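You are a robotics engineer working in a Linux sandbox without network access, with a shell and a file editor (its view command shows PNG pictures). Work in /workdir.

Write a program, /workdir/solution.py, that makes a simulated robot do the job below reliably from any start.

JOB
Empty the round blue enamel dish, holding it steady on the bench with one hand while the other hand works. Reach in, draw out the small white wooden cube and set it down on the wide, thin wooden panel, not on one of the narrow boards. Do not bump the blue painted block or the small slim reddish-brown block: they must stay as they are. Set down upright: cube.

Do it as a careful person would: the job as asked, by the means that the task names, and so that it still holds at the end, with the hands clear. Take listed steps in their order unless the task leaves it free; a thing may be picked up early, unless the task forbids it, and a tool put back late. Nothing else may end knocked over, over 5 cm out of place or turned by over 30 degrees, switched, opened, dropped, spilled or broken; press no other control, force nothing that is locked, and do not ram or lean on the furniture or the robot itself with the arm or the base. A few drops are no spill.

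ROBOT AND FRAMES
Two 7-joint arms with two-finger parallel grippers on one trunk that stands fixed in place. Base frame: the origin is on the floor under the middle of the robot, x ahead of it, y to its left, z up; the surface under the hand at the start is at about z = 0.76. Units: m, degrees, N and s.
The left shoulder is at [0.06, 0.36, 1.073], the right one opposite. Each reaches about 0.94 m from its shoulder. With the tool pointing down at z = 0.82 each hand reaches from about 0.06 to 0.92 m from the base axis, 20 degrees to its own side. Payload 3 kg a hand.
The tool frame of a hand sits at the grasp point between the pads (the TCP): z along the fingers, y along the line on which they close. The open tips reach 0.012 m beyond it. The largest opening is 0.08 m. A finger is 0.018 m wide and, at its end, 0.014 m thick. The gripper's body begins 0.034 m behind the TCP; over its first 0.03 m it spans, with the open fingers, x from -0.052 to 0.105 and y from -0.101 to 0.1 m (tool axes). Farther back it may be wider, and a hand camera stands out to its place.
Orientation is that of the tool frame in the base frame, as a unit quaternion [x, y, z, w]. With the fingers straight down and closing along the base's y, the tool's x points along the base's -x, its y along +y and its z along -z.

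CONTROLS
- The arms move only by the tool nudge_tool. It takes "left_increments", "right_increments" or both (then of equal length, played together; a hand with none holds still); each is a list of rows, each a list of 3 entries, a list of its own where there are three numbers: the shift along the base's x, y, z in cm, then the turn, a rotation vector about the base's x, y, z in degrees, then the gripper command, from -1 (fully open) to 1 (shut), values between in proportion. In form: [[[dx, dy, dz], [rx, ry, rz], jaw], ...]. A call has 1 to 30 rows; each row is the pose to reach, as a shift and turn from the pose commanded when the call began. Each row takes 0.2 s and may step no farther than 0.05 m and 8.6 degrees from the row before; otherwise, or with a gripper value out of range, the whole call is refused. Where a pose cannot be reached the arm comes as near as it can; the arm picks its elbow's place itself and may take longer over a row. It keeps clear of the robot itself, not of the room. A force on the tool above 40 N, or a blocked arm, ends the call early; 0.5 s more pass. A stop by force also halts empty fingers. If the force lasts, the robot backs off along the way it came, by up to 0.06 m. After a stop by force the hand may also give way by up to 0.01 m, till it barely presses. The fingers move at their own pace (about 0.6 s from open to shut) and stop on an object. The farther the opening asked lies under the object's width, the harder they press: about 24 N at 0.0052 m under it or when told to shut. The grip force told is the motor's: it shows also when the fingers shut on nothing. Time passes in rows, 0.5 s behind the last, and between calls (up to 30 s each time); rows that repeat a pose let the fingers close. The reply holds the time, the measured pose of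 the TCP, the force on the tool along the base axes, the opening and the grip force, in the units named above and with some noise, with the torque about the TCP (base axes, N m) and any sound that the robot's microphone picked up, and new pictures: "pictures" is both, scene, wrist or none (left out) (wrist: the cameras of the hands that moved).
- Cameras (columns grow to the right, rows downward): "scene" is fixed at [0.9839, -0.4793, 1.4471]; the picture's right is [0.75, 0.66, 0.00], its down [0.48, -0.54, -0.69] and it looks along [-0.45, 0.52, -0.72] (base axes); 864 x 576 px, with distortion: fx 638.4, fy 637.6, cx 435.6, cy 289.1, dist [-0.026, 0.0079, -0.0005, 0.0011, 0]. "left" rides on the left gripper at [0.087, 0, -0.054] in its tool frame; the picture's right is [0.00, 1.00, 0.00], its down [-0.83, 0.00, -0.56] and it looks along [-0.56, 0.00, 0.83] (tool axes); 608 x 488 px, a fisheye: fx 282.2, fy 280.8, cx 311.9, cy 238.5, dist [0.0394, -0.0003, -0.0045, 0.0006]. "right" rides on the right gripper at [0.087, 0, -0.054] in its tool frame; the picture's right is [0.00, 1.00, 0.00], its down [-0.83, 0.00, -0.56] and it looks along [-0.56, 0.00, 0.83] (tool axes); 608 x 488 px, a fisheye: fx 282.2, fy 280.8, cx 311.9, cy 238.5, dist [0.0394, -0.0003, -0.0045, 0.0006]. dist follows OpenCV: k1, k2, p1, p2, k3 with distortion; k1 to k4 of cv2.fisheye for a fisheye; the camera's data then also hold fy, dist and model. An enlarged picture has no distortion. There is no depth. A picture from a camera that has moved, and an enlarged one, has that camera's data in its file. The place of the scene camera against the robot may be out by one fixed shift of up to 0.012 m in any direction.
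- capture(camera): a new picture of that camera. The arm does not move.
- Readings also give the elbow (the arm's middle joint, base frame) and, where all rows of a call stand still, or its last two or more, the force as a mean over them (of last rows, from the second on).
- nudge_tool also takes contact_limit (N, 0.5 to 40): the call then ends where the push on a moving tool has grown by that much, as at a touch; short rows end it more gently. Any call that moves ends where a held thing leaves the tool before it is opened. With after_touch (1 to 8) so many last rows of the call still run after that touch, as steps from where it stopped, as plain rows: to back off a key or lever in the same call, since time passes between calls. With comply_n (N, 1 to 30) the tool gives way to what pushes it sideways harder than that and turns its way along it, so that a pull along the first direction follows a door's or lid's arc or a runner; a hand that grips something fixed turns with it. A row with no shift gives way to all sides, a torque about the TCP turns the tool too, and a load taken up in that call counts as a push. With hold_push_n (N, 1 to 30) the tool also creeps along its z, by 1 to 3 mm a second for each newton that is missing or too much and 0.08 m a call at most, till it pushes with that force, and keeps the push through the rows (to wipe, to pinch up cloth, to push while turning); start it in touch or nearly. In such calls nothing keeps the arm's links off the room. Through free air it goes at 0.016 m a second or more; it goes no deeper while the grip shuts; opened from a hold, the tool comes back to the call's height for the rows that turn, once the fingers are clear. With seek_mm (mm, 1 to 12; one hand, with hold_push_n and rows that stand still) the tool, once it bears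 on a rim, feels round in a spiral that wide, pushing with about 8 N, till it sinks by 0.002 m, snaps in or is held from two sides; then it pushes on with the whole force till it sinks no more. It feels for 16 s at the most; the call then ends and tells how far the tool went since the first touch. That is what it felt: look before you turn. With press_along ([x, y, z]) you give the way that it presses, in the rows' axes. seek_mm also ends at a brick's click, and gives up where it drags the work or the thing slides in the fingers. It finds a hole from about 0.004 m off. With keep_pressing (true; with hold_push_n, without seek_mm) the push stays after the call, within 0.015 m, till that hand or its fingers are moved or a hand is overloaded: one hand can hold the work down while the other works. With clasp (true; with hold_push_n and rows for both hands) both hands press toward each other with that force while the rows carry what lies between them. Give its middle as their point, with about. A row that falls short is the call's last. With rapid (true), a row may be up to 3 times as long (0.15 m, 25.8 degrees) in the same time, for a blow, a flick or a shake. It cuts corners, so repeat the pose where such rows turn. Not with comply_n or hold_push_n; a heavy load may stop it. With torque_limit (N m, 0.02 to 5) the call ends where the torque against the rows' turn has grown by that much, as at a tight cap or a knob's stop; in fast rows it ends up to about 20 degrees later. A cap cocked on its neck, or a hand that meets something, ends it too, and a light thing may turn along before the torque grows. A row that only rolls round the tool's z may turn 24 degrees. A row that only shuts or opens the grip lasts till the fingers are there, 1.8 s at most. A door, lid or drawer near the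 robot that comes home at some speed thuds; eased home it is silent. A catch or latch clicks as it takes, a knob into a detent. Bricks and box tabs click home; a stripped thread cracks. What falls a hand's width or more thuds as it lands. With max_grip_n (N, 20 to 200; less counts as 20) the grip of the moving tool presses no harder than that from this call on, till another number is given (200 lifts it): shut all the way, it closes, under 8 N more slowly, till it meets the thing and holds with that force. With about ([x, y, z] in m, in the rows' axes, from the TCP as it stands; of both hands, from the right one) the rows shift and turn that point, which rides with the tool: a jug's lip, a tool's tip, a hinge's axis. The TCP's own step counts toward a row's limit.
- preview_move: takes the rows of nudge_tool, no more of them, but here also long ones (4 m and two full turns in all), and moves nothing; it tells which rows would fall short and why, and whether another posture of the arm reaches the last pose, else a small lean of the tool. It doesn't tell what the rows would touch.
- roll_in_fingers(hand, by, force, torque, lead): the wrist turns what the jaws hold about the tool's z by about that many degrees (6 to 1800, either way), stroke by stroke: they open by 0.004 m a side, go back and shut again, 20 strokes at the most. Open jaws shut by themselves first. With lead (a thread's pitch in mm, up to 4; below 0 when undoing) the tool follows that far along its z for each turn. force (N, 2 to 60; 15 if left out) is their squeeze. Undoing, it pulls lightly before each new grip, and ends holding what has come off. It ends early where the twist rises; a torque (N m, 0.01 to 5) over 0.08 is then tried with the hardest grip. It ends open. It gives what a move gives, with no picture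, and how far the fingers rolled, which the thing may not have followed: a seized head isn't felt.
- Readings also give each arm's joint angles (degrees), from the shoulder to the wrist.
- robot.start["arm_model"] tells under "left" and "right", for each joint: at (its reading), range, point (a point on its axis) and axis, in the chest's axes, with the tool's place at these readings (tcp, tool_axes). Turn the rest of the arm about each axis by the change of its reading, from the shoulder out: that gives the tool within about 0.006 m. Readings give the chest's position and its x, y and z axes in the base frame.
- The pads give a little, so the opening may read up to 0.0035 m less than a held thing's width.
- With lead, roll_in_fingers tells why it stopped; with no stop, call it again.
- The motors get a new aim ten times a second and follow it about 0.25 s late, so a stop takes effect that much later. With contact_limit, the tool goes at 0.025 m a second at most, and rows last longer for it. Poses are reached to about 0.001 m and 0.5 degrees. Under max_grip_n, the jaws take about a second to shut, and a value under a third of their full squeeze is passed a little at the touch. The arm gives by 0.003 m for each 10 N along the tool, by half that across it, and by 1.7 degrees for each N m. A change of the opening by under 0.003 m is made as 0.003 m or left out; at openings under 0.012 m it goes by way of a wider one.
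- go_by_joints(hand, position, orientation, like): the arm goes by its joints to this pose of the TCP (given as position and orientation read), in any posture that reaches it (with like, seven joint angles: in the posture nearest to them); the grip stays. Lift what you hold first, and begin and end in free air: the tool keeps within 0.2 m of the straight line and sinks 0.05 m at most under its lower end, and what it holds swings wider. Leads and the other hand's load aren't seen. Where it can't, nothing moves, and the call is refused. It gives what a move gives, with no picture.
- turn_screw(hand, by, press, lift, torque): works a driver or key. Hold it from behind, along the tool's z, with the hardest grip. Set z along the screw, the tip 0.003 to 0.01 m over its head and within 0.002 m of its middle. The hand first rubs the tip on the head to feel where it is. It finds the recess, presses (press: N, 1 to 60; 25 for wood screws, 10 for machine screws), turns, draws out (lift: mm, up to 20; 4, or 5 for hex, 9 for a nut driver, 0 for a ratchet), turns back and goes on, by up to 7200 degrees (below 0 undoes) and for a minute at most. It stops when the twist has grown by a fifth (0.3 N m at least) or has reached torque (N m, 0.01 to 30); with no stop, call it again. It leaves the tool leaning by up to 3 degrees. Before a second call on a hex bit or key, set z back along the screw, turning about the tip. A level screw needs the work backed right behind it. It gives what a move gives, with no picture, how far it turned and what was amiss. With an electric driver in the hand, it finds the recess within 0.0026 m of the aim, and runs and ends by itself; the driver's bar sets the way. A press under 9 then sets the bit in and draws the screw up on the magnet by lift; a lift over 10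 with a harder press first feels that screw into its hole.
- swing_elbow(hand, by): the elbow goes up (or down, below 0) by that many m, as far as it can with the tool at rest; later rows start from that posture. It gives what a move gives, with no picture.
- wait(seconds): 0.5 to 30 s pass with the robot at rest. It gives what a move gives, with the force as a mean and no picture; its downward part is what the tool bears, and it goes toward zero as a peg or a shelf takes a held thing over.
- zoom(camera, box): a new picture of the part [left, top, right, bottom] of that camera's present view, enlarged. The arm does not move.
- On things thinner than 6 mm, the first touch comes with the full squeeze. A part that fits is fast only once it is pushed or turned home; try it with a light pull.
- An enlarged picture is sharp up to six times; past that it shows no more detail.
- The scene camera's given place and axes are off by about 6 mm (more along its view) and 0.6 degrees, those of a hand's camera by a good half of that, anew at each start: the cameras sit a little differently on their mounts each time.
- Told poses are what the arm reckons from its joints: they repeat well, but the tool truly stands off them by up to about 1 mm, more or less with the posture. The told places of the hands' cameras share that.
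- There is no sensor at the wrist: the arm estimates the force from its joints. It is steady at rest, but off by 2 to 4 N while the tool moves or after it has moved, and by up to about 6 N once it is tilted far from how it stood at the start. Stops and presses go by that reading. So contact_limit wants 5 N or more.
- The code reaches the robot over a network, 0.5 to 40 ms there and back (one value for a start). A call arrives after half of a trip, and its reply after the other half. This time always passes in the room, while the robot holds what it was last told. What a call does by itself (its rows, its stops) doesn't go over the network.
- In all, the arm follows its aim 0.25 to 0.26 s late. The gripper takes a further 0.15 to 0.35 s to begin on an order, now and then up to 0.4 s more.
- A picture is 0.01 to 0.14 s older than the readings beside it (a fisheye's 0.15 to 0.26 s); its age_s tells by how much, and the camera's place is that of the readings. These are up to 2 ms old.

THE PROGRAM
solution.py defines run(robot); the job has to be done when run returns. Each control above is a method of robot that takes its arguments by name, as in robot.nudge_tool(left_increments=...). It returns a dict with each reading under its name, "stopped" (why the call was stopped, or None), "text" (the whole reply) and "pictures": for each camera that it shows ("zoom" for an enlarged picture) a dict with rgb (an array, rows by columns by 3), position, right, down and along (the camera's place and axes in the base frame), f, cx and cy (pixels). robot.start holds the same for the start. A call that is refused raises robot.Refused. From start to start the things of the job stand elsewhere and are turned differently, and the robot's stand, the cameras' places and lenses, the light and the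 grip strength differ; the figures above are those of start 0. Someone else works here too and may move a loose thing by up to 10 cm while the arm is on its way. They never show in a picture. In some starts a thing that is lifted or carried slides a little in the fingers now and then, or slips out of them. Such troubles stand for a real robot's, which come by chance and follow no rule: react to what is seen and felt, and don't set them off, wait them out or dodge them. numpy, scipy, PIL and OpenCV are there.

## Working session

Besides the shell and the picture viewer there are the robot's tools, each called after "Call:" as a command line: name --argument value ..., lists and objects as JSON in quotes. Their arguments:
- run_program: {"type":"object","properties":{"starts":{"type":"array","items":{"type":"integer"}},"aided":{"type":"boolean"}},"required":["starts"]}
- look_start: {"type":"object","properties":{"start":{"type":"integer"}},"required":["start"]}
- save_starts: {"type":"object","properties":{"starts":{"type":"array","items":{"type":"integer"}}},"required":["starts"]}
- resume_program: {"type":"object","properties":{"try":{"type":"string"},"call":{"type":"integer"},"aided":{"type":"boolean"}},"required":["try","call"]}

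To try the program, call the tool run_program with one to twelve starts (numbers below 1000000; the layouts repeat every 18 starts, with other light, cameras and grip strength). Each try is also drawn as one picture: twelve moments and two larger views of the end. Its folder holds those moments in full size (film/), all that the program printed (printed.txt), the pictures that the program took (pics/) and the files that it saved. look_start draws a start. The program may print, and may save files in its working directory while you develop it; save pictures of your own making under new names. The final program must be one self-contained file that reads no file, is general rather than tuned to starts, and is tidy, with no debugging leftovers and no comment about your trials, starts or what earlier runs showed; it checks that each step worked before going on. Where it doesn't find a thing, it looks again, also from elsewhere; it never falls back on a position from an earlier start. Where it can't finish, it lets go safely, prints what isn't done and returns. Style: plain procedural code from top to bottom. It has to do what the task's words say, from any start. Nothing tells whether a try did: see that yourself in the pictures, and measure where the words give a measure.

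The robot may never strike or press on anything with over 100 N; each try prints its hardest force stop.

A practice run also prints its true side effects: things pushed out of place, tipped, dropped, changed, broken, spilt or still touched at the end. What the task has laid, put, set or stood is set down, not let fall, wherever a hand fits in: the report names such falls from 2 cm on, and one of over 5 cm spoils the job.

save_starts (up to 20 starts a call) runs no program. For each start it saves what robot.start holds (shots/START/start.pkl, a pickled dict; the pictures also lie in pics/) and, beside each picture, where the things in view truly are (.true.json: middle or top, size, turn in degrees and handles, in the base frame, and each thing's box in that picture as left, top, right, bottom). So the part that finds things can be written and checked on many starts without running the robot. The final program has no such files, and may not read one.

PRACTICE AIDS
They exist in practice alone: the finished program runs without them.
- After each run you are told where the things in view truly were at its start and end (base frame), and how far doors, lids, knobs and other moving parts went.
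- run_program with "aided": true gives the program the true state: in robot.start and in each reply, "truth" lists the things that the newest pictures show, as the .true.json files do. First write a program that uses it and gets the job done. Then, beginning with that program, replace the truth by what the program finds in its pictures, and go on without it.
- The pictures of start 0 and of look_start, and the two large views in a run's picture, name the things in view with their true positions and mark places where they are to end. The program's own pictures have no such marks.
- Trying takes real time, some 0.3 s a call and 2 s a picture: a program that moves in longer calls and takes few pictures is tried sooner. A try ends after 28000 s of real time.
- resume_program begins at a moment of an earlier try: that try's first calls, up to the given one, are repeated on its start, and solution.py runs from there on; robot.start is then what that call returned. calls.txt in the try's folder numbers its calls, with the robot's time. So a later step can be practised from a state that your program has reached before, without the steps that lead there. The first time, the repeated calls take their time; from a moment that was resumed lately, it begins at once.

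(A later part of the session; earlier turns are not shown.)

```bash
cd /workdir && cat act.py
```

```text
# ---------------------------------------------------------------- planning

def leaning(lean, tilt):
    """The hand leant from the vertical towards a heading, with its camera on top."""
    return turn("z", lean) * turn("y", tilt) * DOWN


def backed(pose, distance, rise=0.0):
    """The pose drawn back along the fingers and raised."""
    return pose[0] - pose[1].apply(distance * UP) + rise * UP, pose[1]


def between(start, end, share):
    spin = (end[1] * start[1].inv()).as_rotvec()
    return start[0] + share * (end[0] - start[0]), Rotation.from_rotvec(share * spin) * start[1]


def spare_reach(hand, pose, way_in=WAY_IN):
    """How much farther the wrist could be from the shoulder, at the pose and on the way in to it."""
    wrists = np.array([backed(pose, 0.207)[0], backed(pose, 0.207 + way_in)[0]])
    x, y, z = pose[1].inv().apply(SHOULDER[hand] - wrists).T
    return WRIST_REACH - np.hypot(np.hypot(x, y) - 0.088, z).max()


def surface_points(pose, boxes, step):
    return pose[0] + pose[1].apply(np.vstack([box_points(box, step) for box in boxes]))


def clearance(pose, boxes, points):
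    """Least distance between boxes at a pose and points."""
    local = pose[1].inv().apply(points - pose[0]).astype(np.float32)
    limits = np.asarray(boxes, np.float32)[..., None]
    outside = np.maximum(np.maximum(limits[:, :, 0] - local.T, local.T - limits[:, :, 1]), 0)
    return float(np.sqrt((outside ** 2).sum(1).min()))


def support(scene, spot):
    """What lies under a spot, and its height."""
    if np.linalg.norm(spot - scene["dish"]) < RIM_RADIUS:
        return "dish", FLOOR_Z
    if edge_room(scene["panel"], spot) > 0:
        return "panel", PANEL_Z
    return "bench", BENCH_Z


def edge_room(panel, spot):
    return (PANEL_HALF - np.abs(panel["axes"] @ (spot - panel["centre"]))).min()


def block_spots(scene):
    """Spots of the panel that are taken by anything but the cube."""
    taken = scene["panel"]["taken"]
    return taken[np.linalg.norm(taken - scene["cube"]["centre"], axis=1) > 0.045]


def obstacle_points(scene):
    """The wall of the dish, the edge of the panel and whatever stands on it."""
    spokes = heading(np.arange(0, 360, 4))
    rings = np.linspace((FLOOR_RADIUS, FLOOR_Z), (RIM_RADIUS - WALL, RIM_Z), 8)
    points = [lift_to(scene["dish"] + radius * spokes, z) for radius, z in rings]
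    edge = box_points(np.outer(PANEL_HALF, [-1, 1]), 0.008)
    points.append(lift_to(scene["panel"]["centre"] + edge @ scene["panel"]["axes"], PANEL_Z))
    points += [lift_to(block_spots(scene), PANEL_Z + share * BLOCK_HEIGHT) for share in (0.5, 1)]
    return np.vstack(points)


def jaw_lines(cube):
    """The four ways to close on two sides of the cube: the hand's lean, the middle between them, their distance."""
    lines = []
    for side in range(4):
        closing = heading(cube["faces"][side - 3]) - heading(cube["faces"][side - 1])
        closing /= np.linalg.norm(closing)
        across = (cube["corners"] - cube["centre"]) @ closing
        middle = cube["centre"] + closing * (across.min() + across.max()) / 2
        lines.append((np.degrees(np.arctan2(-closing[0], closing[1])), middle, np.ptp(across)))
    return lines


def grasp_options(scene):
    """Ways for the right hand to take the cube by two sides without touching anything else."""
    cube, obstacles = scene["cube"], obstacle_points(scene)
    depths = ((0.01, 0.012), (0.005, 0.011), (0.001, 0.01), (-0.003, 0.008))
    options = []
    for lean, middle, width in jaw_lines(cube):
        tilts = [tilt for tilt in (25, 31, 37, 43, 49) if -105 - 0.7 * tilt <= lean <= -18]
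        for tilt, back, (depth, play) in itertools.product(tilts, (0, 0.006), depths):
            pose = lift_to(middle + back * heading(lean), cube["top"] - depth), leaning(lean, tilt)
            room = clearance(pose, hand_boxes(width + play), obstacles)
            if room > 0.001 and spare_reach("right", pose) > 0:
                options.append({"pose": pose, "gap": width + play, "lean": lean, "depth": depth, "room": room})
    return options


def best_grasp(options, left_pose):
    """The deepest grasp that leaves good room to the obstacles and to the left hand, or None."""
    left = surface_points(left_pose, hand_boxes(0.003), 0.01)
    best = None
    for option in options:
        apart = clearance(option["pose"], hand_boxes(option["gap"]), left)
        merit = np.tanh(min(option["room"] / 0.004, apart / 0.016)) + 30 * option["depth"]
        if apart > 0.006 and (best is None or merit > best["merit"]):
            best = dict(option, merit=merit)
    return best


def pinch_pose(dish, bearing):
    """The left hand laid low, its pads in line with the flared wall and just over the rim."""
    rotation = turn("z", bearing) * turn("x", -20) * turn("y", 57) * DOWN
    pad_corner = turn("z", bearing).apply([-0.004, RIM_RADIUS - 0.0055, RIM_Z - 0.009])
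    return lift_to(dish, 0.0) + pad_corner - rotation.apply([-0.009, 0, 0.012]), rotation


def plan_pinch(scene):
    """Where on the rim to hold the dish so that the right hand has the best way to the cube."""
    cube, options = scene["cube"], grasp_options(scene)
    shares = np.linspace(0, 1, 12)[:, None, None]
    outline = (shares * cube["corners"] + (1 - shares) * np.roll(cube["corners"], 1, 0)).reshape(-1, 2)
    cube_points = np.vstack([lift_to(outline, cube["top"] - depth) for depth in (0, 0.008, 0.016)])
    others = np.vstack([lift_to(block_spots(scene), PANEL_Z + BLOCK_HEIGHT), cube_points])
    best, best_merit = None, 0.0
    for bearing in range(5, 102, 8):
        pose = pinch_pose(scene["dish"], bearing)
        room = clearance(pose, hand_boxes(RIM_GAP), others)
        grasp = best_grasp(options, pose) if room > 0 and spare_reach("left", pose, 0) > 0 else None
        if grasp and grasp["merit"] * np.tanh(room / 0.002) > best_merit:
            best, best_merit = bearing, grasp["merit"] * np.tanh(room / 0.002)
    if best is None:
        raise Setback("there is no room for both hands at the dish")
    return best


def is_upright(scene):
    return scene["cube_up"][2] > 0.5


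def tipping_spot(scene):
    """The spot of the bench where a lying cube is stood up: beside the panel, on the right hand's side of the dish."""
    centre, axes = scene["panel"]["centre"], scene["panel"]["axes"]
    along, across = axes @ (scene["dish"] - centre)
    return centre + [along - 0.17 * np.sign(axes[0, 1]), np.sign(across) * (PANEL_HALF[1] + 0.085)] @ axes


def plan_tipping(scene):
    """Grasp and landing that tip the cube over one edge towards upright, or None if it does not lie ready for that."""
    cube, up, obstacles = scene["cube"], scene["cube_up"], obstacle_points(scene)
    if is_upright(scene) or np.linalg.norm(cube["centre"] - tipping_spot(scene)) > 0.04:
        return None
    for (lean, middle, width), tilts in itertools.product(jaw_lines(cube), (TIPPING_TILTS, TIPPING_TILTS[::-1])):
        rising_side = np.sign(tilts[0]) * heading(lean)
        if abs(lean - TIPPING_LEAN) < 20 and (up[:2] @ rising_side > 0.7 or up[2] < -0.7):
            position, gap = lift_to(middle + 0.007 * rising_side, cube["top"] - 0.01), width + 0.02
            poses = [(position, leaning(lean, tilt)) for tilt in tilts]
            if all(clearance(pose, hand_boxes(gap), obstacles) > 0.005 and spare_reach("right", pose) > 0
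                   for pose in poses):
                return {"pose": poses[0], "gap": gap, "landing": poses[1]}
    return None


def plan_landing(scene, grasp, left):
    """The right hand's pose that stands the cube on a free part of the panel, or lays it ready for tipping."""
    cube, panel, obstacles = scene["cube"], scene["panel"], obstacle_points(scene)
    if is_upright(scene):
        spots = lift_to(panel["centre"] + grid(0, PANEL_HALF - 0.06, 0.015) @ panel["axes"], PANEL_Z).reshape(-1, 3)
        leans = (-90, -105, -120)
    else:
        spots = [lift_to(tipping_spot(scene), BENCH_Z)]
        crosswise = abs(scene["cube_up"][:2] @ heading(grasp["lean"] + 90)) > 0.7
        leans = (TIPPING_LEAN - 90 if crosswise else TIPPING_LEAN,)
    offset = grasp["pose"][0] - lift_to(cube["centre"], cube["top"] - CUBE_HEIGHT)
    boxes, blocks = hand_boxes(grasp["gap"] + 0.01), block_spots(scene)
    best, best_merit = None, 0.0
    for spot in spots:
        free = np.linalg.norm(blocks - spot[:2], axis=1).min(initial=1) - CUBE_WIDTH
        for lean in leans if free > 0.005 else ():
            swing = turn("z", lean - grasp["lean"])
            pose = spot + swing.apply(offset), swing * grasp["pose"][1]
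            margins = np.array([free / 0.025, clearance(pose, boxes, obstacles) / 0.008,
                                clearance(pose, boxes, left) / 0.018, spare_reach("right", pose) / 0.008])
            effort = 3 * np.linalg.norm(spot[:2] - cube["centre"]) + 0.3 * swing.magnitude()
            merit = np.tanh(np.maximum(margins, 0)).prod() / (1 + effort)
            if margins.min() > 0.4 and merit > best_merit:
                best, best_merit = pose, merit
    if best is None:
        raise Setback("no free spot for the cube is in reach")
    return best


def plan_route(scene, grasp, landing, left):
    """Poses that take the cube as straight up as can be, round the left hand and low to above its landing."""
    cube, obstacles, boxes = scene["cube"], obstacle_points(scene), hand_boxes(grasp["gap"] - 0.012)
    start, rotation = grasp["pose"]
    foot = lift_to(cube["centre"], cube["top"] - CUBE_HEIGHT)
    cube_box = [[(-CUBE_WIDTH / 2, CUBE_WIDTH / 2)] * 2 + [(0, CUBE_HEIGHT)]]
    away = lift_to(heading(grasp["lean"]), 0.0)

    def risk(first, second):
        total = np.linalg.norm(second[0] - first[0]) + (second[1] * first[1].inv()).magnitude() / 10
        for share in np.linspace(0, 1, 9)[1:]:
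            pose = between(first, second, share)
            swing = pose[1] * rotation.inv()
            carried = pose[0] + swing.apply(foot - start), swing * turn("z", grasp["lean"])
            margins = np.array([clearance(pose, boxes, left) / 0.007, clearance(pose, boxes, obstacles) / 0.003,
                                clearance(carried, cube_box, obstacles) / 0.002])
            total += np.exp(-margins).sum() + 5 * (margins == 0).sum() + 100 * (margins[0] < 0.7)
        return total

    heights = [RIM_Z + 0.012, RIM_Z + 0.026] + [PANEL_Z + 0.012] * (support(scene, cube["centre"])[0] == "bench")
    routes = []
    for height, back, twist, detour in itertools.product(heights, (0, 0.011, 0.022), (0, -15), (0, 0.04, 0.08)):
        lifted = start + back * away + (height - foot[2]) * UP, turn("z", twist) * rotation
        above = lift_to(landing[0][:2], lifted[0][2]), landing[1]
        via = lifted[0] + 0.25 * (above[0] - lifted[0]) + detour * away, lifted[1]
        poses = [grasp["pose"], lifted, via, above]
        routes.append((sum(map(risk, poses, poses[1:])) + 40 * (height - PANEL_Z) + 80 * back, poses[1:]))
    cost, route = min(routes, key=lambda entry: entry[0])
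    if cost > 100:
        raise Setback("there is no way past the left hand")
    return route


# ---------------------------------------------------------------- moving and looking

def drive(rig, hand, pose, gap, step=0.035, **options):
    """Go straight to a pose; tells why the move was stopped, or None."""
    position, rotation = pose_of(rig["state"], hand)
    shift, spin = pose[0] - position, (pose[1] * rotation.inv()).as_rotvec(degrees=True)
    count = int(np.ceil(max(np.linalg.norm(shift) / step, np.linalg.norm(spin) / 7, 1)))
    jaw = float(1 - 2 * gap / FULL_GAP)
    rows = [[(100 * share * shift).tolist(), (share * spin).tolist(), jaw] for share in np.arange(1, count + 1) / count]
    rig["state"] = rig["robot"].nudge_tool(**{hand + "_increments": rows + rows[-1:]}, **options)
    return rig["state"]["stopped"]


def move(rig, hand, pose, gap, **options):
    """Go to a pose through free air and check that the hand is there."""
    stopped = drive(rig, hand, pose, gap, **options)
    position, rotation = pose_of(rig["state"], hand)
    if stopped or np.linalg.norm(position - pose[0]) > 0.005 or (rotation * pose[1].inv()).magnitude() > 0.05:
        raise Setback(f"the {hand} hand fell short of its pose ({stopped or 'out of reach'})")


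def reach_in(rig, hand, pose, gap):
    """Go slowly to a pose among things; a touch well before it is a setback."""
    for _ in range(2):
        drive(rig, hand, pose, gap, contact_limit=TOUCH)
        if np.linalg.norm(pose_of(rig["state"], hand)[0] - pose[0]) < 0.003:
            return
    raise Setback(f"the {hand} hand met something on its way in")


def set_gap(rig, hand, gap, **options):
    rows = [[[0, 0, 0], [0, 0, 0], float(1 - 2 * gap / FULL_GAP)]] * 3
    rig["state"] = rig["robot"].nudge_tool(**{hand + "_increments": rows}, **options)


def holds(rig, hand, least, most):
    """Whether the fingers press on something of a width in this range."""
    return least < rig["state"][hand + "_finger_gap"] < most and rig["state"][hand + "_grip_force"] > 8


def holds_dish(rig):
    return holds(rig, "left", 0.0008, 0.008)


def holds_cube(rig):
    return holds(rig, "right", 0.025, 0.055)


def look(rig, camera):
    rig["state"] = dict(rig["state"], pictures=rig["robot"].capture(camera=camera)["pictures"])
    return make_view(rig["state"], camera, rig["shifts"])


def look_closer(rig, camera, point):
    """An enlarged view round a point."""
    centre = project(look(rig, camera), point)
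    box = np.concatenate([centre - 50, centre + 50]).astype(int).tolist()
    picture = rig["robot"].zoom(camera=camera, box=box)["pictures"]["zoom"]
    return make_view(dict(rig["state"], pictures={camera: picture}), camera, rig["shifts"])


def calibrate(rig, hand):
    """Learn where a wrist camera sits, trying against other backgrounds if need be."""
    for _ in range(3):
        shift = find_camera_shift(rig["state"], hand)
        if shift is not None:
            rig["shifts"][hand] = shift
            return
        position = pose_of(rig["state"], hand)[0]
        move(rig, hand, (position + [-0.04, np.sign(position[1]) * 0.03, 0], DOWN), FULL_GAP)
        look(rig, hand)
    rig["shifts"][hand] = np.zeros(3)


def locate_dish(rig):
    """The dish's rough place, from any camera and then from over other parts of the bench."""
    for spot in (None, (0.45, -0.15), (0.65, -0.15), (0.55, -0.35)):
        if spot:
            move(rig, "right", (lift_to(spot, 1.03), DOWN), FULL_GAP)
        for camera in ("right", "left", "scene"):
            dish = find_dish(look(rig, camera), (0.55, 0.0), (0.3, 0.4))
            if dish is not None:
                return dish
    raise Setback("the dish was not found")


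def measure_cube(rig, scene, near, reach):
    """Measure the cube, and the dish round it, with the right camera from above."""
    view, (place, height) = look(rig, "right"), support(scene, near)
    dish = find_dish(view, scene["dish"], 0.01) if place == "dish" else None
    if dish is not None:
        scene["dish"] = dish
    scene["cube"] = find_cube(view, near, reach, height + CUBE_HEIGHT)
    return scene["cube"]


def survey(rig, scene):
    """Find dish, panel and cube with the right camera, from several places if need be."""
    origin, dish, panel = lift_to(scene["dish"], 0.0), None, None
    for offset in ((0.07, -0.18, 1.03), (0.11, -0.25, 1.06), (0.11, -0.09, 1.06), (-0.02, -0.16, 1.0)):
        move(rig, "right", (origin + offset, leaning(-90, 43)), NARROW_GAP)
        view = look(rig, "right")
        if dish is None:
            dish = scene["dish"] if holds_dish(rig) else find_dish(view, scene["dish"], 0.13)
        panel = panel or find_panel(view, origin[:2] + [0.1, 0], 0.3)
        spot = spot_cube(view, origin[:2] + [0.1, 0], (0.24, 0.26))
        if dish is not None and panel and spot is not None:
            break
    if holds_dish(rig):
        panel = panel or scene["panel"]
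    for name, found in (("dish", dish), ("panel", panel), ("cube", spot)):
        if found is None:
            raise Setback(f"the {name} was not found")
    scene.update(dish=dish, panel=panel)
    for offset in ((-0.005, -0.045, 0.93), (-0.03, -0.06, 0.95), (0.0, -0.09, 0.92)):
        move(rig, "right", (lift_to(spot, 0.0) + offset, leaning(-90, 43)), NARROW_GAP)
        if measure_cube(rig, scene, spot, 0.03):
            return
    raise Setback("the cube's top was not made out")


def sense_cube_up(rig, scene):
    """Which way the cube's own top faces, by its rings now and at first sight; tells whether they could be read."""
    cube = scene["cube"]
    middle = lift_to(cube["centre"], cube["top"] - CUBE_HEIGHT / 2)
    for offset in ((-0.03, -0.19, 0.1), (-0.16, -0.09, 0.1), (-0.11, -0.16, 0.1)):
        move(rig, "right", (middle + offset, leaning(-90, 43)), NARROW_GAP)
        rings = find_rings(look_closer(rig, "right", middle), cube)
        if rings:
            break
    first = scene.setdefault("first_rings", rings)
    scene["cube_up"] = UP
    if rings and first:
        ways = np.vstack([UP, -UP, lift_to(heading(cube["faces"]), 0.0)])
        misfit = np.abs(np.abs(ways @ rings[0]) - abs(first[0] @ UP)) + np.abs(ways @ rings[1] - first[1] @ UP)
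        scene["cube_up"] = ways[misfit.argmin()]
    return bool(rings and first)


# ---------------------------------------------------------------- the job

def park_left(rig, dish):
    """Let go of the dish if it is held, and take the left hand up and aside."""
    pose = pose_of(rig["state"], "left")
    if pose[0][2] < RIM_Z + 0.06:
        set_gap(rig, "left", RIM_GAP)
        move(rig, "left", backed(pose, 0, 0.03), RIM_GAP)
        move(rig, "left", backed(pose, 0.04, 0.09), RIM_GAP)
    aside = lift_to(dish + [0.02, 0.24], 1.0), pinch_pose(dish, 45)[1]
    if np.linalg.norm(pose[0] - aside[0]) > 0.02:
        move(rig, "left", aside, RIM_GAP)


def free_right(rig):
    """Lower and let go of what the right hand holds, and draw the hand back from the bench."""
    position, rotation = pose_of(rig["state"], "right")
    if holds_cube(rig):
        drive(rig, "right", (lift_to(position[:2], BENCH_Z + 0.02), rotation), 0, contact_limit=TOUCH)
        set_gap(rig, "right", rig["state"]["right_finger_gap"] + 0.012)
    if position[2] < RIM_Z + 0.1:
        move(rig, "right", backed(pose_of(rig["state"], "right"), WAY_IN, 0.02), rig["state"]["right_finger_gap"])


def park_right(rig, dish):
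    free_right(rig)
    move(rig, "right", (lift_to(dish + [0.02, -0.22], 1.0), leaning(-90, 43)), NARROW_GAP)


def hold_dish(rig, scene):
    """Pinch the rim with the left hand, after a close look at where the dish is now."""
    bearing, dish = plan_pinch(scene), scene["dish"]
    park_right(rig, dish)
    park_left(rig, dish)
    for back, rise in ((0.04, 0.09), (0.0, 0.035)):
        move(rig, "left", backed(pinch_pose(dish, bearing), back, rise), RIM_GAP)
        seen = find_dish(look(rig, "left"), dish, 0.03)
        if seen is None or np.linalg.norm(seen - dish) > 0.012:
            raise Setback("the dish is not where it was")
        dish = seen
    move(rig, "left", backed(pinch_pose(dish, bearing), 0, 0.015), RIM_GAP)
    reach_in(rig, "left", pinch_pose(dish, bearing), RIM_GAP)
    set_gap(rig, "left", 0, max_grip_n=20)
    if not holds_dish(rig):
        raise Setback("the left hand missed the rim")
    scene["dish"] = dish


def grip_cube(rig, grasp):
    move(rig, "right", backed(grasp["pose"], 0.04), grasp["gap"])
    reach_in(rig, "right", grasp["pose"], grasp["gap"])
    set_gap(rig, "right", 0)
    if not holds_cube(rig):
        raise Setback("the right hand missed the cube")


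def carry_cube(rig, route, landing, gap):
    """Carry the cube along a route, lower it till it stands and open the fingers."""
    for pose in route:
        move(rig, "right", pose, 0, step=0.025)
        if not holds_cube(rig):
            raise Setback("the cube has left the fingers")
    heights = [landing[0][2]]
    for _ in range(4):
        touched = drive(rig, "right", backed(landing, 0, -0.012), 0, contact_limit=TOUCH)
        height = rig["state"]["right_position"][2]
        if not holds_cube(rig):
            raise Setback("the cube has left the fingers")
        if touched and np.abs(np.array(heights) - height).min() < 0.004:
            set_gap(rig, "right", gap + 0.008)
            return
        heights.append(height)
    raise Setback("nothing was felt under the cube")


def shift_cube(rig, scene, grasp):
    """Look at the cube closely, take it and set it down at its next place."""
    left_pose = pose_of(rig["state"], "left")
    move(rig, "right", backed(grasp["pose"], WAY_IN, 0.02), grasp["gap"])
    for _ in range(3):
        aim = backed(grasp["pose"], 0.07)
        move(rig, "right", aim, grasp["gap"])
        grasp = measure_cube(rig, scene, scene["cube"]["centre"], 0.015) and best_grasp(grasp_options(scene), left_pose)
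        if not grasp:
            raise Setback("the cube can't be taken as it was seen")
        if (grasp["pose"][1] * aim[1].inv()).magnitude() < 0.25:
            break
    left = surface_points(left_pose, hand_boxes(0.003), 0.01)
    landing = plan_landing(scene, grasp, left)
    route = plan_route(scene, grasp, landing, left)
    grip_cube(rig, grasp)
    carry_cube(rig, route, landing, grasp["gap"])


def tip_cube(rig, scene, tipping):
    """Lift the lying cube a little, turn it about the line on which the fingers close and set it down again."""
    ends = tipping["pose"], tipping["landing"]
    left = surface_points(pose_of(rig["state"], "left"), hand_boxes(0.003), 0.01)
    if min(clearance(backed(pose, back, 0.02), hand_boxes(tipping["gap"]), left)
           for pose in ends for back in (0, WAY_IN / 2, WAY_IN)) < 0.01:
        park_left(rig, scene["dish"])
    move(rig, "right", backed(tipping["pose"], 0.04, 0.08), tipping["gap"])
    grip_cube(rig, tipping)
    carry_cube(rig, [backed(pose, 0, 0.022) for pose in ends], tipping["landing"], tipping["gap"])


def do_job(rig, scene):
    """Each pass looks at the bench anew and takes the next step; tells whether the cube was seen to end upright."""
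    for hand in ("left", "right"):
        calibrate(rig, hand)
    scene["dish"] = locate_dish(rig)
    set_down = False
    for _ in range(PASSES):
        try:
            if not holds_dish(rig):
                park_left(rig, scene["dish"])
            survey(rig, scene)
            rings_read = sense_cube_up(rig, scene)
            spot, tipping = scene["cube"]["centre"], plan_tipping(scene)
            grasp = best_grasp(grasp_options(scene), pose_of(rig["state"], "left"))
            if is_upright(scene) and edge_room(scene["panel"], spot) > 0.035 and (set_down or not grasp):
                return rings_read
            if support(scene, spot)[0] == "dish" and not (holds_dish(rig) and grasp):
                hold_dish(rig, scene)
            elif tipping:
                tip_cube(rig, scene, tipping)
            elif grasp:
                set_down = False
                shift_cube(rig, scene, grasp)
                set_down = True
            else:
                park_left(rig, scene["dish"])
                raise Setback("there is no room to take the cube")
        except Setback as setback:
            print("Trying again:", setback)
        free_right(rig)
    raise Setback("too many steps have failed")


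def run(robot):
    rig, scene = {"robot": robot, "state": robot.start, "shifts": {}}, {}
    try:
        if do_job(rig, scene):
            print("The dish is empty and the cube stands upright on the panel.")
        else:
            print("The dish is empty and the cube is on the panel; whether it is upright could not be seen.")
    except (Setback, robot.Refused) as trouble:
        print("Not done: the cube has not been stood upright on the panel;", trouble)
    for park in (park_right, park_left) if "dish" in scene else ():
        try:
            park(rig, scene["dish"])
        except (Setback, robot.Refused) as trouble:
            print("Not done: a hand is not clear;", trouble)
```

```bash
cd /workdir && cat dbg.py x3.py lg.py; cat kin.py; cat t15.py; ls runs
```

```text
# ---------------------------------------------------------------- DEV ONLY
import pickle, time, sys, traceback
_run = run
def L(*a): open('log.txt','a').write(' '.join(map(str,a))+'\n')
def r3(v): return None if v is None else np.round(np.asarray(v,float),4).tolist()
TR={}
def note(r):
    for t in r.get('truth') or []: TR[t['name']]=t
class Proxy:
    def __init__(s,robot): s.r=robot; s.start=robot.start; s.Refused=robot.Refused; s.n=0; note(robot.start); s.hook=None; s.last=robot.start
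    def __getattr__(s,name):
        def call(**k):
            who=[f.name for f in traceback.extract_stack()[:-1] if f.name not in('run','_run','<module>','call','drive','w')][-2:]
            if s.hook:
                r=s.hook(s,name,k,who)
                if r is not None: return r
            if name=='nudge_tool' and PICS and 'right_increments' in k and 'carry_cube' in who: k['pictures']='wrist'
            r=getattr(s.r,name)(**k); s.n+=1; r0=r; note(r)
            if name=='preview_move':
                L(s.n,'preview',{a:b for a,b in r.items() if a not in('truth','pictures')}); return r
            if name in('capture','zoom'): r=dict(s.last,truth=r.get('truth'),pictures=r['pictures'],stopped=None)
            s.last=r
            if r.get('pictures'): pickle.dump({a:b for a,b in r.items()},open('st%03d.pkl'%s.n,'wb'))
            h='left' if 'left_increments' in k else 'right'
            T=[(n[:4],t['centre'],t['yaw'],t['tilt']) for t in r.get('truth') or [] for n in [t['name']] if n in('enamel dish','cube offcut')]
            L(s.n,r['time_s'],name[:3],'/'.join(who),k.get('camera',h),r[h+'_position'],'F',r[h+'_wrist_force'],'gap',r[h+'_finger_gap'],r[h+'_grip_force'],(r['stopped'] or '')[:70],*T)
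            return r0
        return call
def spy(name,fmt):
    f=globals()[name]
    def w(*a,**k):
        t=time.time();o=f(*a,**k);L('   ',name,None if o is None else fmt(o),'%.1fs'%(time.time()-t));return o
    globals()[name]=w
def err(n,v,key='centre'): return np.round((v-np.array(TR[n][key][:2]))*1e3,1).tolist() if n in TR else r3(v)
spy('find_dish',lambda o:err('enamel dish',o))
spy('find_cube',lambda o:(err('cube offcut',o['centre']),o['top'],r3(o['faces'])))
spy('find_panel',lambda o:(err('spare panel',o['centre']),len(o['taken'])))
spy('find_camera_shift',r3)
spy('spot_cube',lambda o:err('cube offcut',o))
spy('plan_pinch',lambda o:o)
_grip=grip_cube
def grip_cube(rig,o):
    z=-o['pose'][1].apply(UP)
    L('    GRASP tilt %.0f toward %.0f'%(np.degrees(np.arccos(z[2])),np.degrees(np.arctan2(z[1],z[0]))),'TIP' if 'landing' in o else 'depth %.3f room %.4f'%(o['depth'],o['room']))
    _grip(rig,o)
_sense=sense_cube_up
def sense_cube_up(rig,scene):
    o=_sense(rig,scene);t=TR['cube offcut'] if TR else {'tilt':None,'centre':[0,0]}
    L('    UP',o,np.round(scene['cube_up'],1).tolist(),'true tilt',t['tilt'],'at',np.round((np.array(t['centre'][:2])-scene['dish'])*1e3).tolist());return o
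spy('find_rings',lambda o:(np.round(o[0],1).tolist(),np.round(o[1],2).tolist()))
spy('plan_landing',lambda o:(r3(o[0]),r3(np.degrees(np.arctan2(*(-o[1].apply(UP))[1::-1])))))
spy('plan_route',lambda o:[r3(p[0]) for p in o])
PICS=False
HOOK=None
def run(robot):
    p=Proxy(robot);p.hook=HOOK
    _run(p)


# scramble: make the program tip the cube wrongly first, then let the true readings take over
FAKE = {}
WAYS = {436: [0, 1, 0], 600: [0, 1, 0], 498: [1, 0, 0], 588: [0, 0, -1], 453: [-1, 0, 0], 595: [0, -1, 0]}
_sense2 = sense_cube_up
def sense_cube_up(rig, scene):
    o = _sense2(rig, scene)
    if 'v' not in FAKE:
        FAKE['v'] = np.array(WAYS.get(round(rig["robot"].start_x * 1000), [0, 0, 1]), float)
    if FAKE['v'] is not None:
        ways = np.vstack([UP, -UP, lift_to(heading(scene["cube"]["faces"]), 0.0)])
        FAKE['v'] = ways[(ways @ FAKE['v']).argmax()]
        if FAKE['v'][2] > 0.5: FAKE['v'] = None
        else: scene["cube_up"] = FAKE['v']; L('    FAKE')
    return o
_carry = carry_cube
def carry_cube(rig, route, landing, gap):
    r0 = pose_of(rig["state"], "right")[1]
    _carry(rig, route, landing, gap)
    if FAKE['v'] is not None: FAKE['v'] = (landing[1] * r0.inv()).apply(FAKE['v'])
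def run(robot):
    p = Proxy(robot); p.hook = HOOK; p.start_x = TR['enamel dish']['centre'][0]
    _run(p)
import sys,re
# compact digest of dev logs
for run in sys.argv[1:]:
    o=[]
    for l in open(f'runs/{run}/log.txt').read().split('\n'):
        a=l.split()
        if not a: continue
        if not a[0].isdigit():
            if a[0]=='find_camera_shift' and a[1]!='None': continue
            t=re.sub(r' [\d.]+s$','',l.strip()).replace('find_','').replace('.0,',',').replace('.0]',']').replace('0.8180000000000001','.818').replace(', ',',')
            if a[0]=='find_cube': t=re.sub(r',\[[^\]]*\]\)',')',t)
            if a[0]=='take_cube': t='GRASP '+re.sub(r"'pose': \(\[[^\]]*\],|'|: ",' ',t[9:])
            if a[0] in('plan_route','find_panel','find_dish','spot_cube','plan_landing') and a[1]!='None': continue
            if a[0]=='find_cube' and a[1]!='None': t='cube'+t[t.index('['):t.index(']')+1]
            o.append(t)
        elif 'hold_dish/set_gap' in l: o.append('PINCH '+re.search(r'gap [\d.]+ [\d.]+',l).group(0))
        elif 'stopped' in l and 'carry_cube right' not in l: o.append('STOP#%s %s %s'%(a[0],a[3],l[l.index('stopped')+25:][:45]))
    print(run,'|'.join(o))
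import pickle, numpy as np
from geo import Rot,Rz,Ry,Rx,DOWN
from scipy.optimize import least_squares
st=pickle.load(open('shots/0/start.pkl','rb'))
AM=st['arm_model'];CH=np.array(st['chest position'])
def fk(hand,q):
    m=AM[hand];R=np.eye(3);t=np.zeros(3);pts=[];axs=[]
    for a,p,ax,qq in zip(m['at'],m['point'],m['axis'],q):
        p=np.array(p);ax=np.array(ax);pts.append(R@p+t+CH);axs.append(R@ax)
        Q=Rot.from_rotvec(ax/np.linalg.norm(ax)*np.radians(qq-a)).as_matrix()
        t=t+R@(p-Q@p);R=R@Q
    return R@np.array(m['tcp'])+t+CH,R@np.array(m['tool_axes']).T,np.array(pts),np.array(axs)
def track(hand,q,p1,R1,n=25):
    lim=np.array(AM[hand]['range']);q=np.array(q,float);p0,R0,_,_=fk(hand,q);R0=Rot.from_matrix(R0);rv=(R1*R0.inv()).as_rotvec()
    for i in range(1,n+1):
        p=p0+(p1-p0)*i/n;R=Rot.from_rotvec(rv*i/n)*R0
        for _ in range(3):
            pc,Rc,pts,axs=fk(hand,q)
            e=np.r_[p-pc,0.3*(R*Rot.from_matrix(Rc).inv()).as_rotvec()]
            J=np.vstack([np.cross(axs,pc-pts).T,0.3*axs.T])
            w=np.clip(np.minimum(q-lim[:,0],lim[:,1]-q)/25,0.05,1)
            q=np.clip(q+np.degrees(w*(J.T@np.linalg.solve((J*w)@J.T+1e-5*np.eye(6),e))),lim[:,0],lim[:,1])
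    pc,Rc,pts,axs=fk(hand,q)
    return q,np.linalg.norm(pc-p1),np.degrees((R1*Rot.from_matrix(Rc).inv()).magnitude()),pts
if __name__=='__main__':
  for d in ([.35,.02],[.436,.02],[.48,-.03],[.5,.07],[.6,-.03],[.6,.06],[.68,-.08]):
    d=np.array(d+[0])
    for name,hand,p,Rs in (('hold near','left',[.034,.047,.8],[Rz(-37)*Rx(-21)*DOWN,Rz(-37)*Rx(-21)*Ry(-57)*Rz(180)*DOWN]),
        ('hold far','left',[-.034,.047,.8],[Rz(37)*Rx(-21)*DOWN,Rz(37)*Rx(-21)*Ry(57)*DOWN]),
        ('cube','right',[0,0,.8],[Rz(-90)*DOWN,Rz(-90)*Ry(45)*DOWN])):
        q=AM[hand]['at']
        if name=='hold near': Rs=[Rz(70)*DOWN,Rz(143)*DOWN,Rs[1]]
        for k,R in enumerate(Rs): q,e,ea,pts=track(hand,q,d+p+[0,0,0.12],R)
        q,e,ea,pts=track(hand,q,d+p,R)
        print(d[:2],name,np.round(q),'err %.3f %.1f'%(e,ea),'wrist',np.round(pts[5]-d,2),'elbow',np.round(pts[3]-d,2))
import sol,time
from sol import *
from t6 import mk
from kin import track,AM
def tape(d):
    p=box_points(np.array([(-.036,.036),(-.0175,.0175),(0,.07)]),0.008)
    return turn('z',80).apply(p)+[d[0]+.17,d[1]-.305,.76]
def check(sc,poses,lp,gap=0.055,q=None):
    left=surface_points(lp,hand_boxes(.003),.01);T=tape(sc['dish']);B=hand_boxes(gap);O=obstacle_points(sc)
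    ps=[between(a,b,s) for a,b in zip(poses,poses[1:]) for s in np.linspace(0,1,10)]
    q=AM['right']['at'];worst=0
    for p in poses:
        q,e,ea,_=track('right',q,p[0],p[1],n=10);worst=max(worst,e+ea/1000)
    return 'left %.0f tape %.0f obst %.0f ik %.0f'%(*[1e3*min(clearance(p,B,P) for p in ps) for P in (left,T,O)],worst*1e3)
def ln(R): z=-R.apply(UP);return 'tilt %.0f to %.0f'%(np.degrees(np.arccos(z[2])),np.degrees(np.arctan2(z[1],z[0])))
def step(d,off,yaw,up,b=37):
    top=.804 if np.hypot(*off)<.05 else .818 if off[0]>.13 else .8
    sc=mk(d,off,yaw,top=top);sc['cube_up']=np.array(up,float);lp=pinch_pose(sc['dish'],b);left=surface_points(lp,hand_boxes(.003),.01)
    mid=lift_to(sc['cube']['centre'],top-.02);v=(mid+[-.03,-.19,.1],leaning(-90,43));ov=(lift_to(sc['dish'],0.)+[.07,-.18,1.03],leaning(-90,43))
    t=time.time();tp=plan_tipping(sc)
    if tp:
        a,e=tp['pose'],tp['landing']
        need=min(clearance(backed(p,k,0.02),hand_boxes(tp['gap']),left) for p in (a,e) for k in (0,.06,.12))
        return 'TIP '+ln(a[1])+' need %.0f '%(need*1e3)+check(sc,[v,backed(a,.04,.08),backed(a,.04),a,backed(a,0,.022),backed(e,0,.022),e,backed(e,.12,.02),ov],lp)
    g=best_grasp(grasp_options(sc),lp)
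    if not g: return 'no grasp'
    try: la=plan_landing(sc,g,left);ro=plan_route(sc,g,la,left)
    except Setback as e: return ln(g['pose'][1])+' '+str(e)
    t=time.time()-t
    return '%s -> %s lift %s tw %.0f via %s '%(ln(g['pose'][1]),ln(la[1]),np.round((ro[0][0]-g['pose'][0])*1e3).astype(int),np.degrees((ro[0][1]*g['pose'][1].inv()).magnitude()),np.round((ro[1][0][:2]-sc['dish'])*1e3).astype(int))+check(sc,[v,backed(g['pose'],.12,.02),g['pose'],*ro,la,backed(la,.12,.02),ov],lp,.045)+' %.1fs'%t
if __name__=='__main__':
  W=(.0425,-.17)
  for d in ((.436,.02),(.6,.06)):
    print('== dish',d)
    for b in (37,53): print('normal',b,step(d,(0,0),0,UP,b))
    print('dish u+y',step(d,(0,-.01),0,(0,1,0)));print('dish u+x',step(d,(0,-.01),0,(1,0,0)))
    for yaw in (-56,-49,-43,-30):
        for sg in (1,-1): print('W',yaw,sg,step(d,W,yaw,(*sg*heading(yaw+3),0)))
    print('W cross',step(d,W,-46,(*heading(47),0)))
    for yaw in (-46,-30,0,20): print('W up',yaw,step(d,W,yaw,UP))
    print('panel lying',step(d,(.19,-.015),0,(0,1,0)))
002_start4
003_start4
004_start11
005_start11
006_start0
006_start1
006_start14
006_start2
006_start3
006_start5
006_start6
006_start8
007_start100
007_start101
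007_start102
007_start103
007_start104
007_start105
007_start106
007_start107
007_start108
007_start109
007_start110
007_start111
008_start0
008_start8
009_start0
009_start8
010_start0
010_start112
010_start113
010_start8
011_start200
011_start201
011_start202
011_start203
011_start204
011_start205
011_start206
011_start207
011_start208
011_start209
011_start210
011_start211
012_start204
012_start205
013_start205
014_start205
015_start14
015_start200
015_start205
015_start208
015_start209
015_start8
016_start11
016_start14
016_start2
016_start26
```

```bash
cd /workdir && python3 lg.py 016_start14 016_start26 016_start2 016_start11; grep -n "" runs/016_start14/log.txt | tail -45 | cut -c1-260
```

```text
016_start14 cube[-1.5,-0.4]|rings ([0.2,-1,0],[-0.49,-0.08,-0.87])|UP True [0,0,1] true tilt 0 at [2,1]|FAKE|plan_pinch 37|PINCH gap 0.0025 21.8|cube[-1.2,-1.3]|rings ([0.1,-1,0],[-0.46,-0.07,-0.88])|UP True [0,0,1] true tilt 0 at [1,3]|FAKE|cube[-0.5,-1.7]|GRASP tilt 49 toward -88 depth 0.010 room 0.0038|cube[-2.4,-1.7]|rings ([0.8,-0.6,0],[-0.26,-0.31,-0.91])|UP True [0,0,1] true tilt 0 at [44,-167]|FAKE|GRASP tilt 33 toward 134 TIP|STOP#47 grip_cube/reach_in and): the force on the tool changed by as muc|cube[-1.8,-2.2]|rings ([0.7,-0.7,0],[-0.27,-0.3,-0.91])|UP True [0,0,1] true tilt 0 at [-28,-193]|FAKE
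016_start26 cube[-1.1,-0.2]|rings ([0.2,-1,0],[-0.49,-0.08,-0.87])|UP True [0,0,1] true tilt 0 at [1,-0]|FAKE|plan_pinch 37|PINCH gap 0.0026 21.3|cube[-0.9,0.2]|rings ([0.1,-1,0],[-0.46,-0.07,-0.88])|UP True [0,0,1] true tilt 0 at [1,1]|FAKE|cube[-0.4,-1.1]|GRASP tilt 49 toward -88 depth 0.010 room 0.0037|cube[-1.3,-2.2]|rings None|rings None|rings None|UP False [0,0,1] true tilt 0 at [45,-166]|FAKE|GRASP tilt 33 toward 134 TIP|cube[-1.2,-1.7]|rings None|rings None|rings None|UP False [0,0,1] true tilt 0 at [62,-84]|FAKE|cube[0.5,-1.5]|GRASP tilt 43 toward -46 depth 0.010 room 0.0154|cube[-1.5,-2.5]|rings None|rings None|rings None|UP False [0,0,1] true tilt 0 at [44,-168]|FAKE|GRASP tilt 33 toward 133 TIP|cube[-1.5,-3]|rings ([0,0,1],[-0.95,0.32,0])|UP True [0.7,-0.7,0] true tilt 90 at [35,-155]|GRASP tilt 49 toward -46 TIP|cube[-1.8,-2]|rings None|rings None|rings None|UP False [0,0,1] true tilt 0 at [46,-170]|cube[-4,-3.3]|GRASP tilt 49 toward -132 depth 0.010 room 0.0514|cube[-0.5,-1.9]|rings None|rings ([-1,0.3,0],[-0.13,-0.42,-0.9])|UP True [0,0,1] true tilt 0 at [209,-13]
016_start2 cube[-0.4,2.3]|rings ([0.2,-1,0],[-0.49,-0.08,-0.87])|UP True [0,0,1] true tilt 0 at [0,-2]|FAKE|plan_pinch 37|PINCH gap 0.0026 22.1|cube[-0.5,1.6]|rings ([0.2,-1,0],[-0.49,-0.08,-0.87])|UP True [0,0,1] true tilt 0 at [0,1]|FAKE|cube[0,1.4]|GRASP tilt 43 toward -88 depth 0.010 room 0.0052|cube[-0.6,0.5]|rings None|rings None|rings None|UP False [0,0,1] true tilt 0 at [49,-170]|FAKE|GRASP tilt 49 toward -45 TIP|cube[-0.2,-0.7]|rings ([0,0,1],[0.25,-0.97,0])|UP True [-0.7,0.7,0] true tilt 90 at [56,-180]|FAKE|GRASP tilt 49 toward -43 TIP|cube[1.5,0.5]|rings ([0.7,-0.7,0],[-0.33,-0.33,0.88])|UP True [-0,-0,-1] true tilt 174 at [68,-192]|cube[-0.7,-2.1]|GRASP tilt 49 toward -136 depth 0.010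 room 0.0345|cube[2.6,0.4]|rings ([-0.7,-0.7,0],[0.33,-0.37,0.87])|UP True [-0,-0,-1] true tilt 180 at [45,-168]|GRASP tilt 49 toward -47 TIP|cube[0.9,1.2]|rings ([-0.7,-0.7,0],[-0.54,0.6,0.59])|UP True [0.7,-0.7,0] true tilt 90 at [57,-180]|GRASP tilt 49 toward -48 TIP|cube[0.9,2.8]|rings ([-0.8,-0.7,0],[-0.33,0.38,-0.87])|UP True [0,0,1] true tilt 0 at [67,-192]|cube[0.7,3]|GRASP tilt 25 toward -50 depth 0.010 room 0.0275|cube[1.3,2.5]|rings None|rings ([-1,-0,0],[-0,0.5,-0.87])|UP True [0,0,1] true tilt 0 at [194,-28]
016_start11 cube[-2.1,0.3]|rings ([0.2,-1,0],[-0.46,-0.08,-0.88])|UP True [0,0,1] true tilt 0 at [2,0]|FAKE|plan_pinch 37|PINCH gap 0.0025 22.0|cube[-1.6,-0.1]|rings ([0.1,-1,0],[-0.46,-0.07,-0.88])|UP True [0,0,1] true tilt 0 at [1,3]|FAKE|cube[-1.4,-1.1]|GRASP tilt 49 toward -89 depth 0.010 room 0.0037|cube[-0.6,0.7]|rings ([-0.6,-0.8,0],[-0.36,0.3,-0.88])|UP True [0,0,1] true tilt 0 at [53,-169]|FAKE|GRASP tilt 49 toward -41 TIP|cube[-0.4,-1.2]|rings ([-0.7,-0.7,0],[0.67,-0.6,-0.44])|UP True [-0.7,0.7,0] true tilt 90 at [64,-178]|cube None|cube[0.4,-0.4]|rings ([-0.7,-0.7,0],[0.66,-0.59,-0.47])|UP True [-0.7,0.7,0] true tilt 90 at [64,-178]|GRASP tilt 33 toward 138 TIP|cube[-0.3,-0.2]|rings ([-0.7,-0.7,0],[-0.34,0.37,-0.87])|UP True [0,0,1] true tilt 0 at [54,-169]|cube[0.6,0.6]|GRASP tilt 31 toward -48 depth 0.010 room 0.0327|cube[0.1,-0.2]|rings None|rings ([-1,0,0],[0,0.5,-0.87])|UP True [0,0,1] true tilt 0 at [192,-16]
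59:33 38.8 nud carry_cube/move right [0.449, -0.1031, 0.8376] F [2.2, -0.7, -1.3] gap 0.0389 41.7  ('enam', [0.434, 0.021, 0.778], -92.0, 0) ('cube', [0.45, -0.101, 0.827], -106.0, 0)
60:34 41.3 nud carry_cube/move right [0.4803, -0.1511, 0.8377] F [1.1, -2.9, -0.1] gap 0.0389 42.1  ('enam', [0.434, 0.021, 0.778], -92.0, 0) ('cube', [0.48, -0.149, 0.828], -49.0, 0)
61:35 44.1 nud carry_cube/carry_cube right [0.4799, -0.1496, 0.7902] F [1.9, -2.8, 1.8] gap 0.0389 42.4 stopped in row 2 (right hand): the force on the tool changed by as muc ('enam', [0.434, 0.021, 0.778], -92.0, 0) ('cube', [0.479, -0.148, 0.78], -49.0, 0)
62:36 45.6 nud carry_cube/set_gap right [0.4799, -0.1496, 0.7903] F [1.7, -2.7, 1.8] gap 0.0598 0.1  ('enam', [0.434, 0.021, 0.778], -92.0, 0) ('cube', [0.479, -0.148, 0.78], -49.0, 0)
63:37 47.1 nud free_right/move right [0.5429, -0.2141, 0.8891] F [2.7, -1.6, -2.8] gap 0.0598 0.1  ('enam', [0.434, 0.021, 0.778], -92.0, 0) ('cube', [0.479, -0.148, 0.78], -49.0, 0)
64:38 49.2 nud survey/move right [0.5045, -0.1612, 1.0296] F [1.7, 0.5, -0.5] gap 0.0122 0.1  ('enam', [0.434, 0.021, 0.778], -92.0, 0) ('cube', [0.479, -0.148, 0.78], -49.0, 0)
65:39 49.2 cap survey/look right [0.5045, -0.1612, 1.0296] F [1.7, 0.5, -0.5] gap 0.0122 0.1  ('enam', [0.434, 0.021, 0.778], -92.0, 0) ('cube', [0.479, -0.148, 0.78], -49.0, 0)
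66:    find_panel ([-4.1, -4.1], 484) 0.3s
67:    spot_cube [-0.5, -1.0] 0.1s
68:40 51.1 nud survey/move right [0.4732, -0.1941, 0.9301] F [2.4, -2.1, -0.4] gap 0.0122 0.2  ('enam', [0.434, 0.021, 0.778], -92.0, 0) ('cube', [0.479, -0.148, 0.78], -49.0, 0)
69:41 51.1 cap measure_cube/look right [0.4732, -0.1941, 0.9301] F [2.4, -2.1, -0.4] gap 0.0122 0.2  ('enam', [0.434, 0.021, 0.778], -92.0, 0) ('cube', [0.479, -0.148, 0.78], -49.0, 0)
70:    find_cube ([-2.4, -1.7], 0.8, [47.0, 137.0, 220.5, 320.0]) 0.0s
71:42 52.9 nud sense_cube_up/move right [0.4465, -0.3399, 0.8803] F [2.0, -2.0, 0.2] gap 0.0122 0.0  ('enam', [0.434, 0.021, 0.778], -92.0, 0) ('cube', [0.479, -0.148, 0.78], -49.0, 0)
72:43 52.9 cap look_closer/look right [0.4465, -0.3399, 0.8803] F [2.0, -2.0, 0.2] gap 0.0122 0.0  ('enam', [0.434, 0.021, 0.778], -92.0, 0) ('cube', [0.479, -0.148, 0.78], -49.0, 0)
73:44 52.9 zoo sense_cube_up/look_closer right [0.4465, -0.3399, 0.8803] F [2.0, -2.0, 0.2] gap 0.0122 0.0  ('enam', [0.434, 0.021, 0.778], -92.0, 0) ('cube', [0.479, -0.148, 0.78], -49.0, 0)
74:    find_rings ([0.8, -0.6, 0.0], [-0.26, -0.31, -0.91]) 0.3s
75:    UP True [0.0, 0.0, 1.0] true tilt 0 at [44.0, -167.0]
76:    FAKE
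77:45 57.8 nud tip_cube/move right [0.4575, -0.1284, 0.903] F [2.0, -1.6, 2.0] gap 0.0601 0.1  ('enam', [0.434, 0.021, 0.778], -92.0, 0) ('cube', [0.479, -0.148, 0.78], -49.0, 0)
78:    GRASP tilt 33 toward 134 TIP
79:46 59.1 nud grip_cube/move right [0.4563, -0.1287, 0.8235] F [0.6, -1.2, 1.4] gap 0.0601 0.0  ('enam', [0.434, 0.021, 0.778], -92.0, 0) ('cube', [0.408, -0.173, 0.78], -52.0, 0)
80:47 61.3 nud grip_cube/reach_in right [0.4689, -0.1418, 0.7965] F [2.2, -1.4, 1.0] gap 0.0601 0.0 stopped in row 2 (right hand): the force on the tool changed by as muc ('enam', [0.434, 0.021, 0.778], -92.0, 0) ('cube', [0.406, -0.174, 0.78], -52.0, 0)
81:48 62.3 nud grip_cube/reach_in right [0.4719, -0.1443, 0.7909] F [3.6, 0.3, 3.8] gap 0.0598 0.0  ('enam', [0.434, 0.021, 0.778], -92.0, 0) ('cube', [0.405, -0.176, 0.78], -53.0, 0)
82:49 64.0 nud grip_cube/set_gap right [0.4712, -0.1448, 0.7899] F [4.0, -0.4, 2.8] gap 0.0 30.5  ('enam', [0.434, 0.021, 0.778], -92.0, 0) ('cube', [0.407, -0.174, 0.78], -51.0, 0)
83:50 65.5 nud free_right/move right [0.4265, -0.0977, 0.9103] F [0.8, -2.3, 1.9] gap 0.0 30.6  ('enam', [0.434, 0.02, 0.778], -92.0, 0) ('cube', [0.407, -0.174, 0.78], -51.0, 0)
84:51 68.9 nud survey/move right [0.5052, -0.1609, 1.031] F [0.5, -2.5, 0.5] gap 0.0119 0.1  ('enam', [0.434, 0.021, 0.778], -92.0, 0) ('cube', [0.407, -0.174, 0.78], -51.0, 0)
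85:52 68.9 cap survey/look right [0.5052, -0.1609, 1.031] F [0.5, -2.5, 0.5] gap 0.0119 0.1  ('enam', [0.434, 0.021, 0.778], -92.0, 0) ('cube', [0.407, -0.174, 0.78], -51.0, 0)
86:    find_panel ([-2.5, -5.0], 470) 0.3s
87:    spot_cube [-0.5, -3.0] 0.1s
88:53 71.0 nud survey/move right [0.4008, -0.2216, 0.9299] F [2.8, -1.0, 0.0] gap 0.0119 0.1  ('enam', [0.434, 0.021, 0.778], -92.0, 0) ('cube', [0.407, -0.174, 0.78], -51.0, 0)
89:54 71.0 cap measure_cube/look right [0.4008, -0.2216, 0.9299] F [2.8, -1.0, 0.0] gap 0.0119 0.1  ('enam', [0.434, 0.021, 0.778], -92.0, 0) ('cube', [0.407, -0.174, 0.78], -51.0, 0)
90:    find_cube ([-1.8, -2.2], 0.8, [44.5, 135.0, 218.5, 317.5]) 0.1s
91:55 72.8 nud sense_cube_up/move right [0.3758, -0.367, 0.8795] F [2.9, -0.7, 0.5] gap 0.0119 0.1  ('enam', [0.434, 0.021, 0.778], -92.0, 0) ('cube', [0.407, -0.174, 0.78], -51.0, 0)
92:56 72.8 cap look_closer/look right [0.3758, -0.367, 0.8795] F [2.9, -0.7, 0.5] gap 0.0119 0.1  ('enam', [0.434, 0.021, 0.778], -92.0, 0) ('cube', [0.407, -0.174, 0.78], -51.0, 0)
93:57 72.8 zoo sense_cube_up/look_closer right [0.3758, -0.367, 0.8795] F [2.9, -0.7, 0.5] gap 0.0119 0.1  ('enam', [0.434, 0.021, 0.778], -92.0, 0) ('cube', [0.407, -0.174, 0.78], -51.0, 0)
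94:    find_rings ([0.7, -0.7, 0.0], [-0.27, -0.3, -0.91]) 0.3s
95:    UP True [0.0, 0.0, 1.0] true tilt 0 at [-28.0, -193.0]
96:    FAKE
97:58 74.4 nud shift_cube/move right [0.3565, -0.3029, 0.8842] F [2.3, -2.4, -1.2] gap 0.0518 0.1  ('enam', [0.434, 0.02, 0.778], -92.0, 0) ('cube', [0.407, -0.174, 0.78], -51.0, 0)
98:59 75.2 nud free_right/move right [0.3572, -0.3057, 0.8865] F [1.9, -0.7, -1.4] gap 0.0518 0.0  ('enam', [0.434, 0.021, 0.778], -92.0, 0) ('cube', [0.407, -0.174, 0.78], -51.0, 0)
99:60 75.9 nud free_right/move right [0.3572, -0.3083, 0.8896] F [2.2, -0.1, -1.2] gap 0.0518 0.0  ('enam', [0.434, 0.021, 0.778], -92.0, 0) ('cube', [0.407, -0.174, 0.78], -51.0, 0)
100:61 77.4 nud park_left/set_gap left [0.4017, 0.0703, 0.8003] F [-1.5, 0.1, 1.0] gap 0.0176 0.1  ('enam', [0.434, 0.021, 0.778], -92.0, 0) ('cube', [0.407, -0.174, 0.78], -51.0, 0)
101:62 78.3 nud park_left/move left [0.4014, 0.07, 0.8305] F [1.0, -1.3, 1.1] gap 0.0176 0.1  ('enam', [0.434, 0.021, 0.778], -92.0, 0) ('cube', [0.407, -0.174, 0.78], -51.0, 0)
102:63 79.6 nud park_left/move left [0.4242, 0.0968, 0.9107] F [0.5, -0.2, 0.8] gap 0.0176 0.1  ('enam', [0.434, 0.021, 0.778], -92.0, 0) ('cube', [0.407, -0.174, 0.78], -51.0, 0)
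103:64 81.5 nud park_left/move left [0.4541, 0.2595, 0.9995] F [0.0, 1.7, 2.3] gap 0.0176 0.1  ('enam', [0.434, 0.021, 0.778], -92.0, 0) ('cube', [0.407, -0.174, 0.78], -51.0, 0)
```

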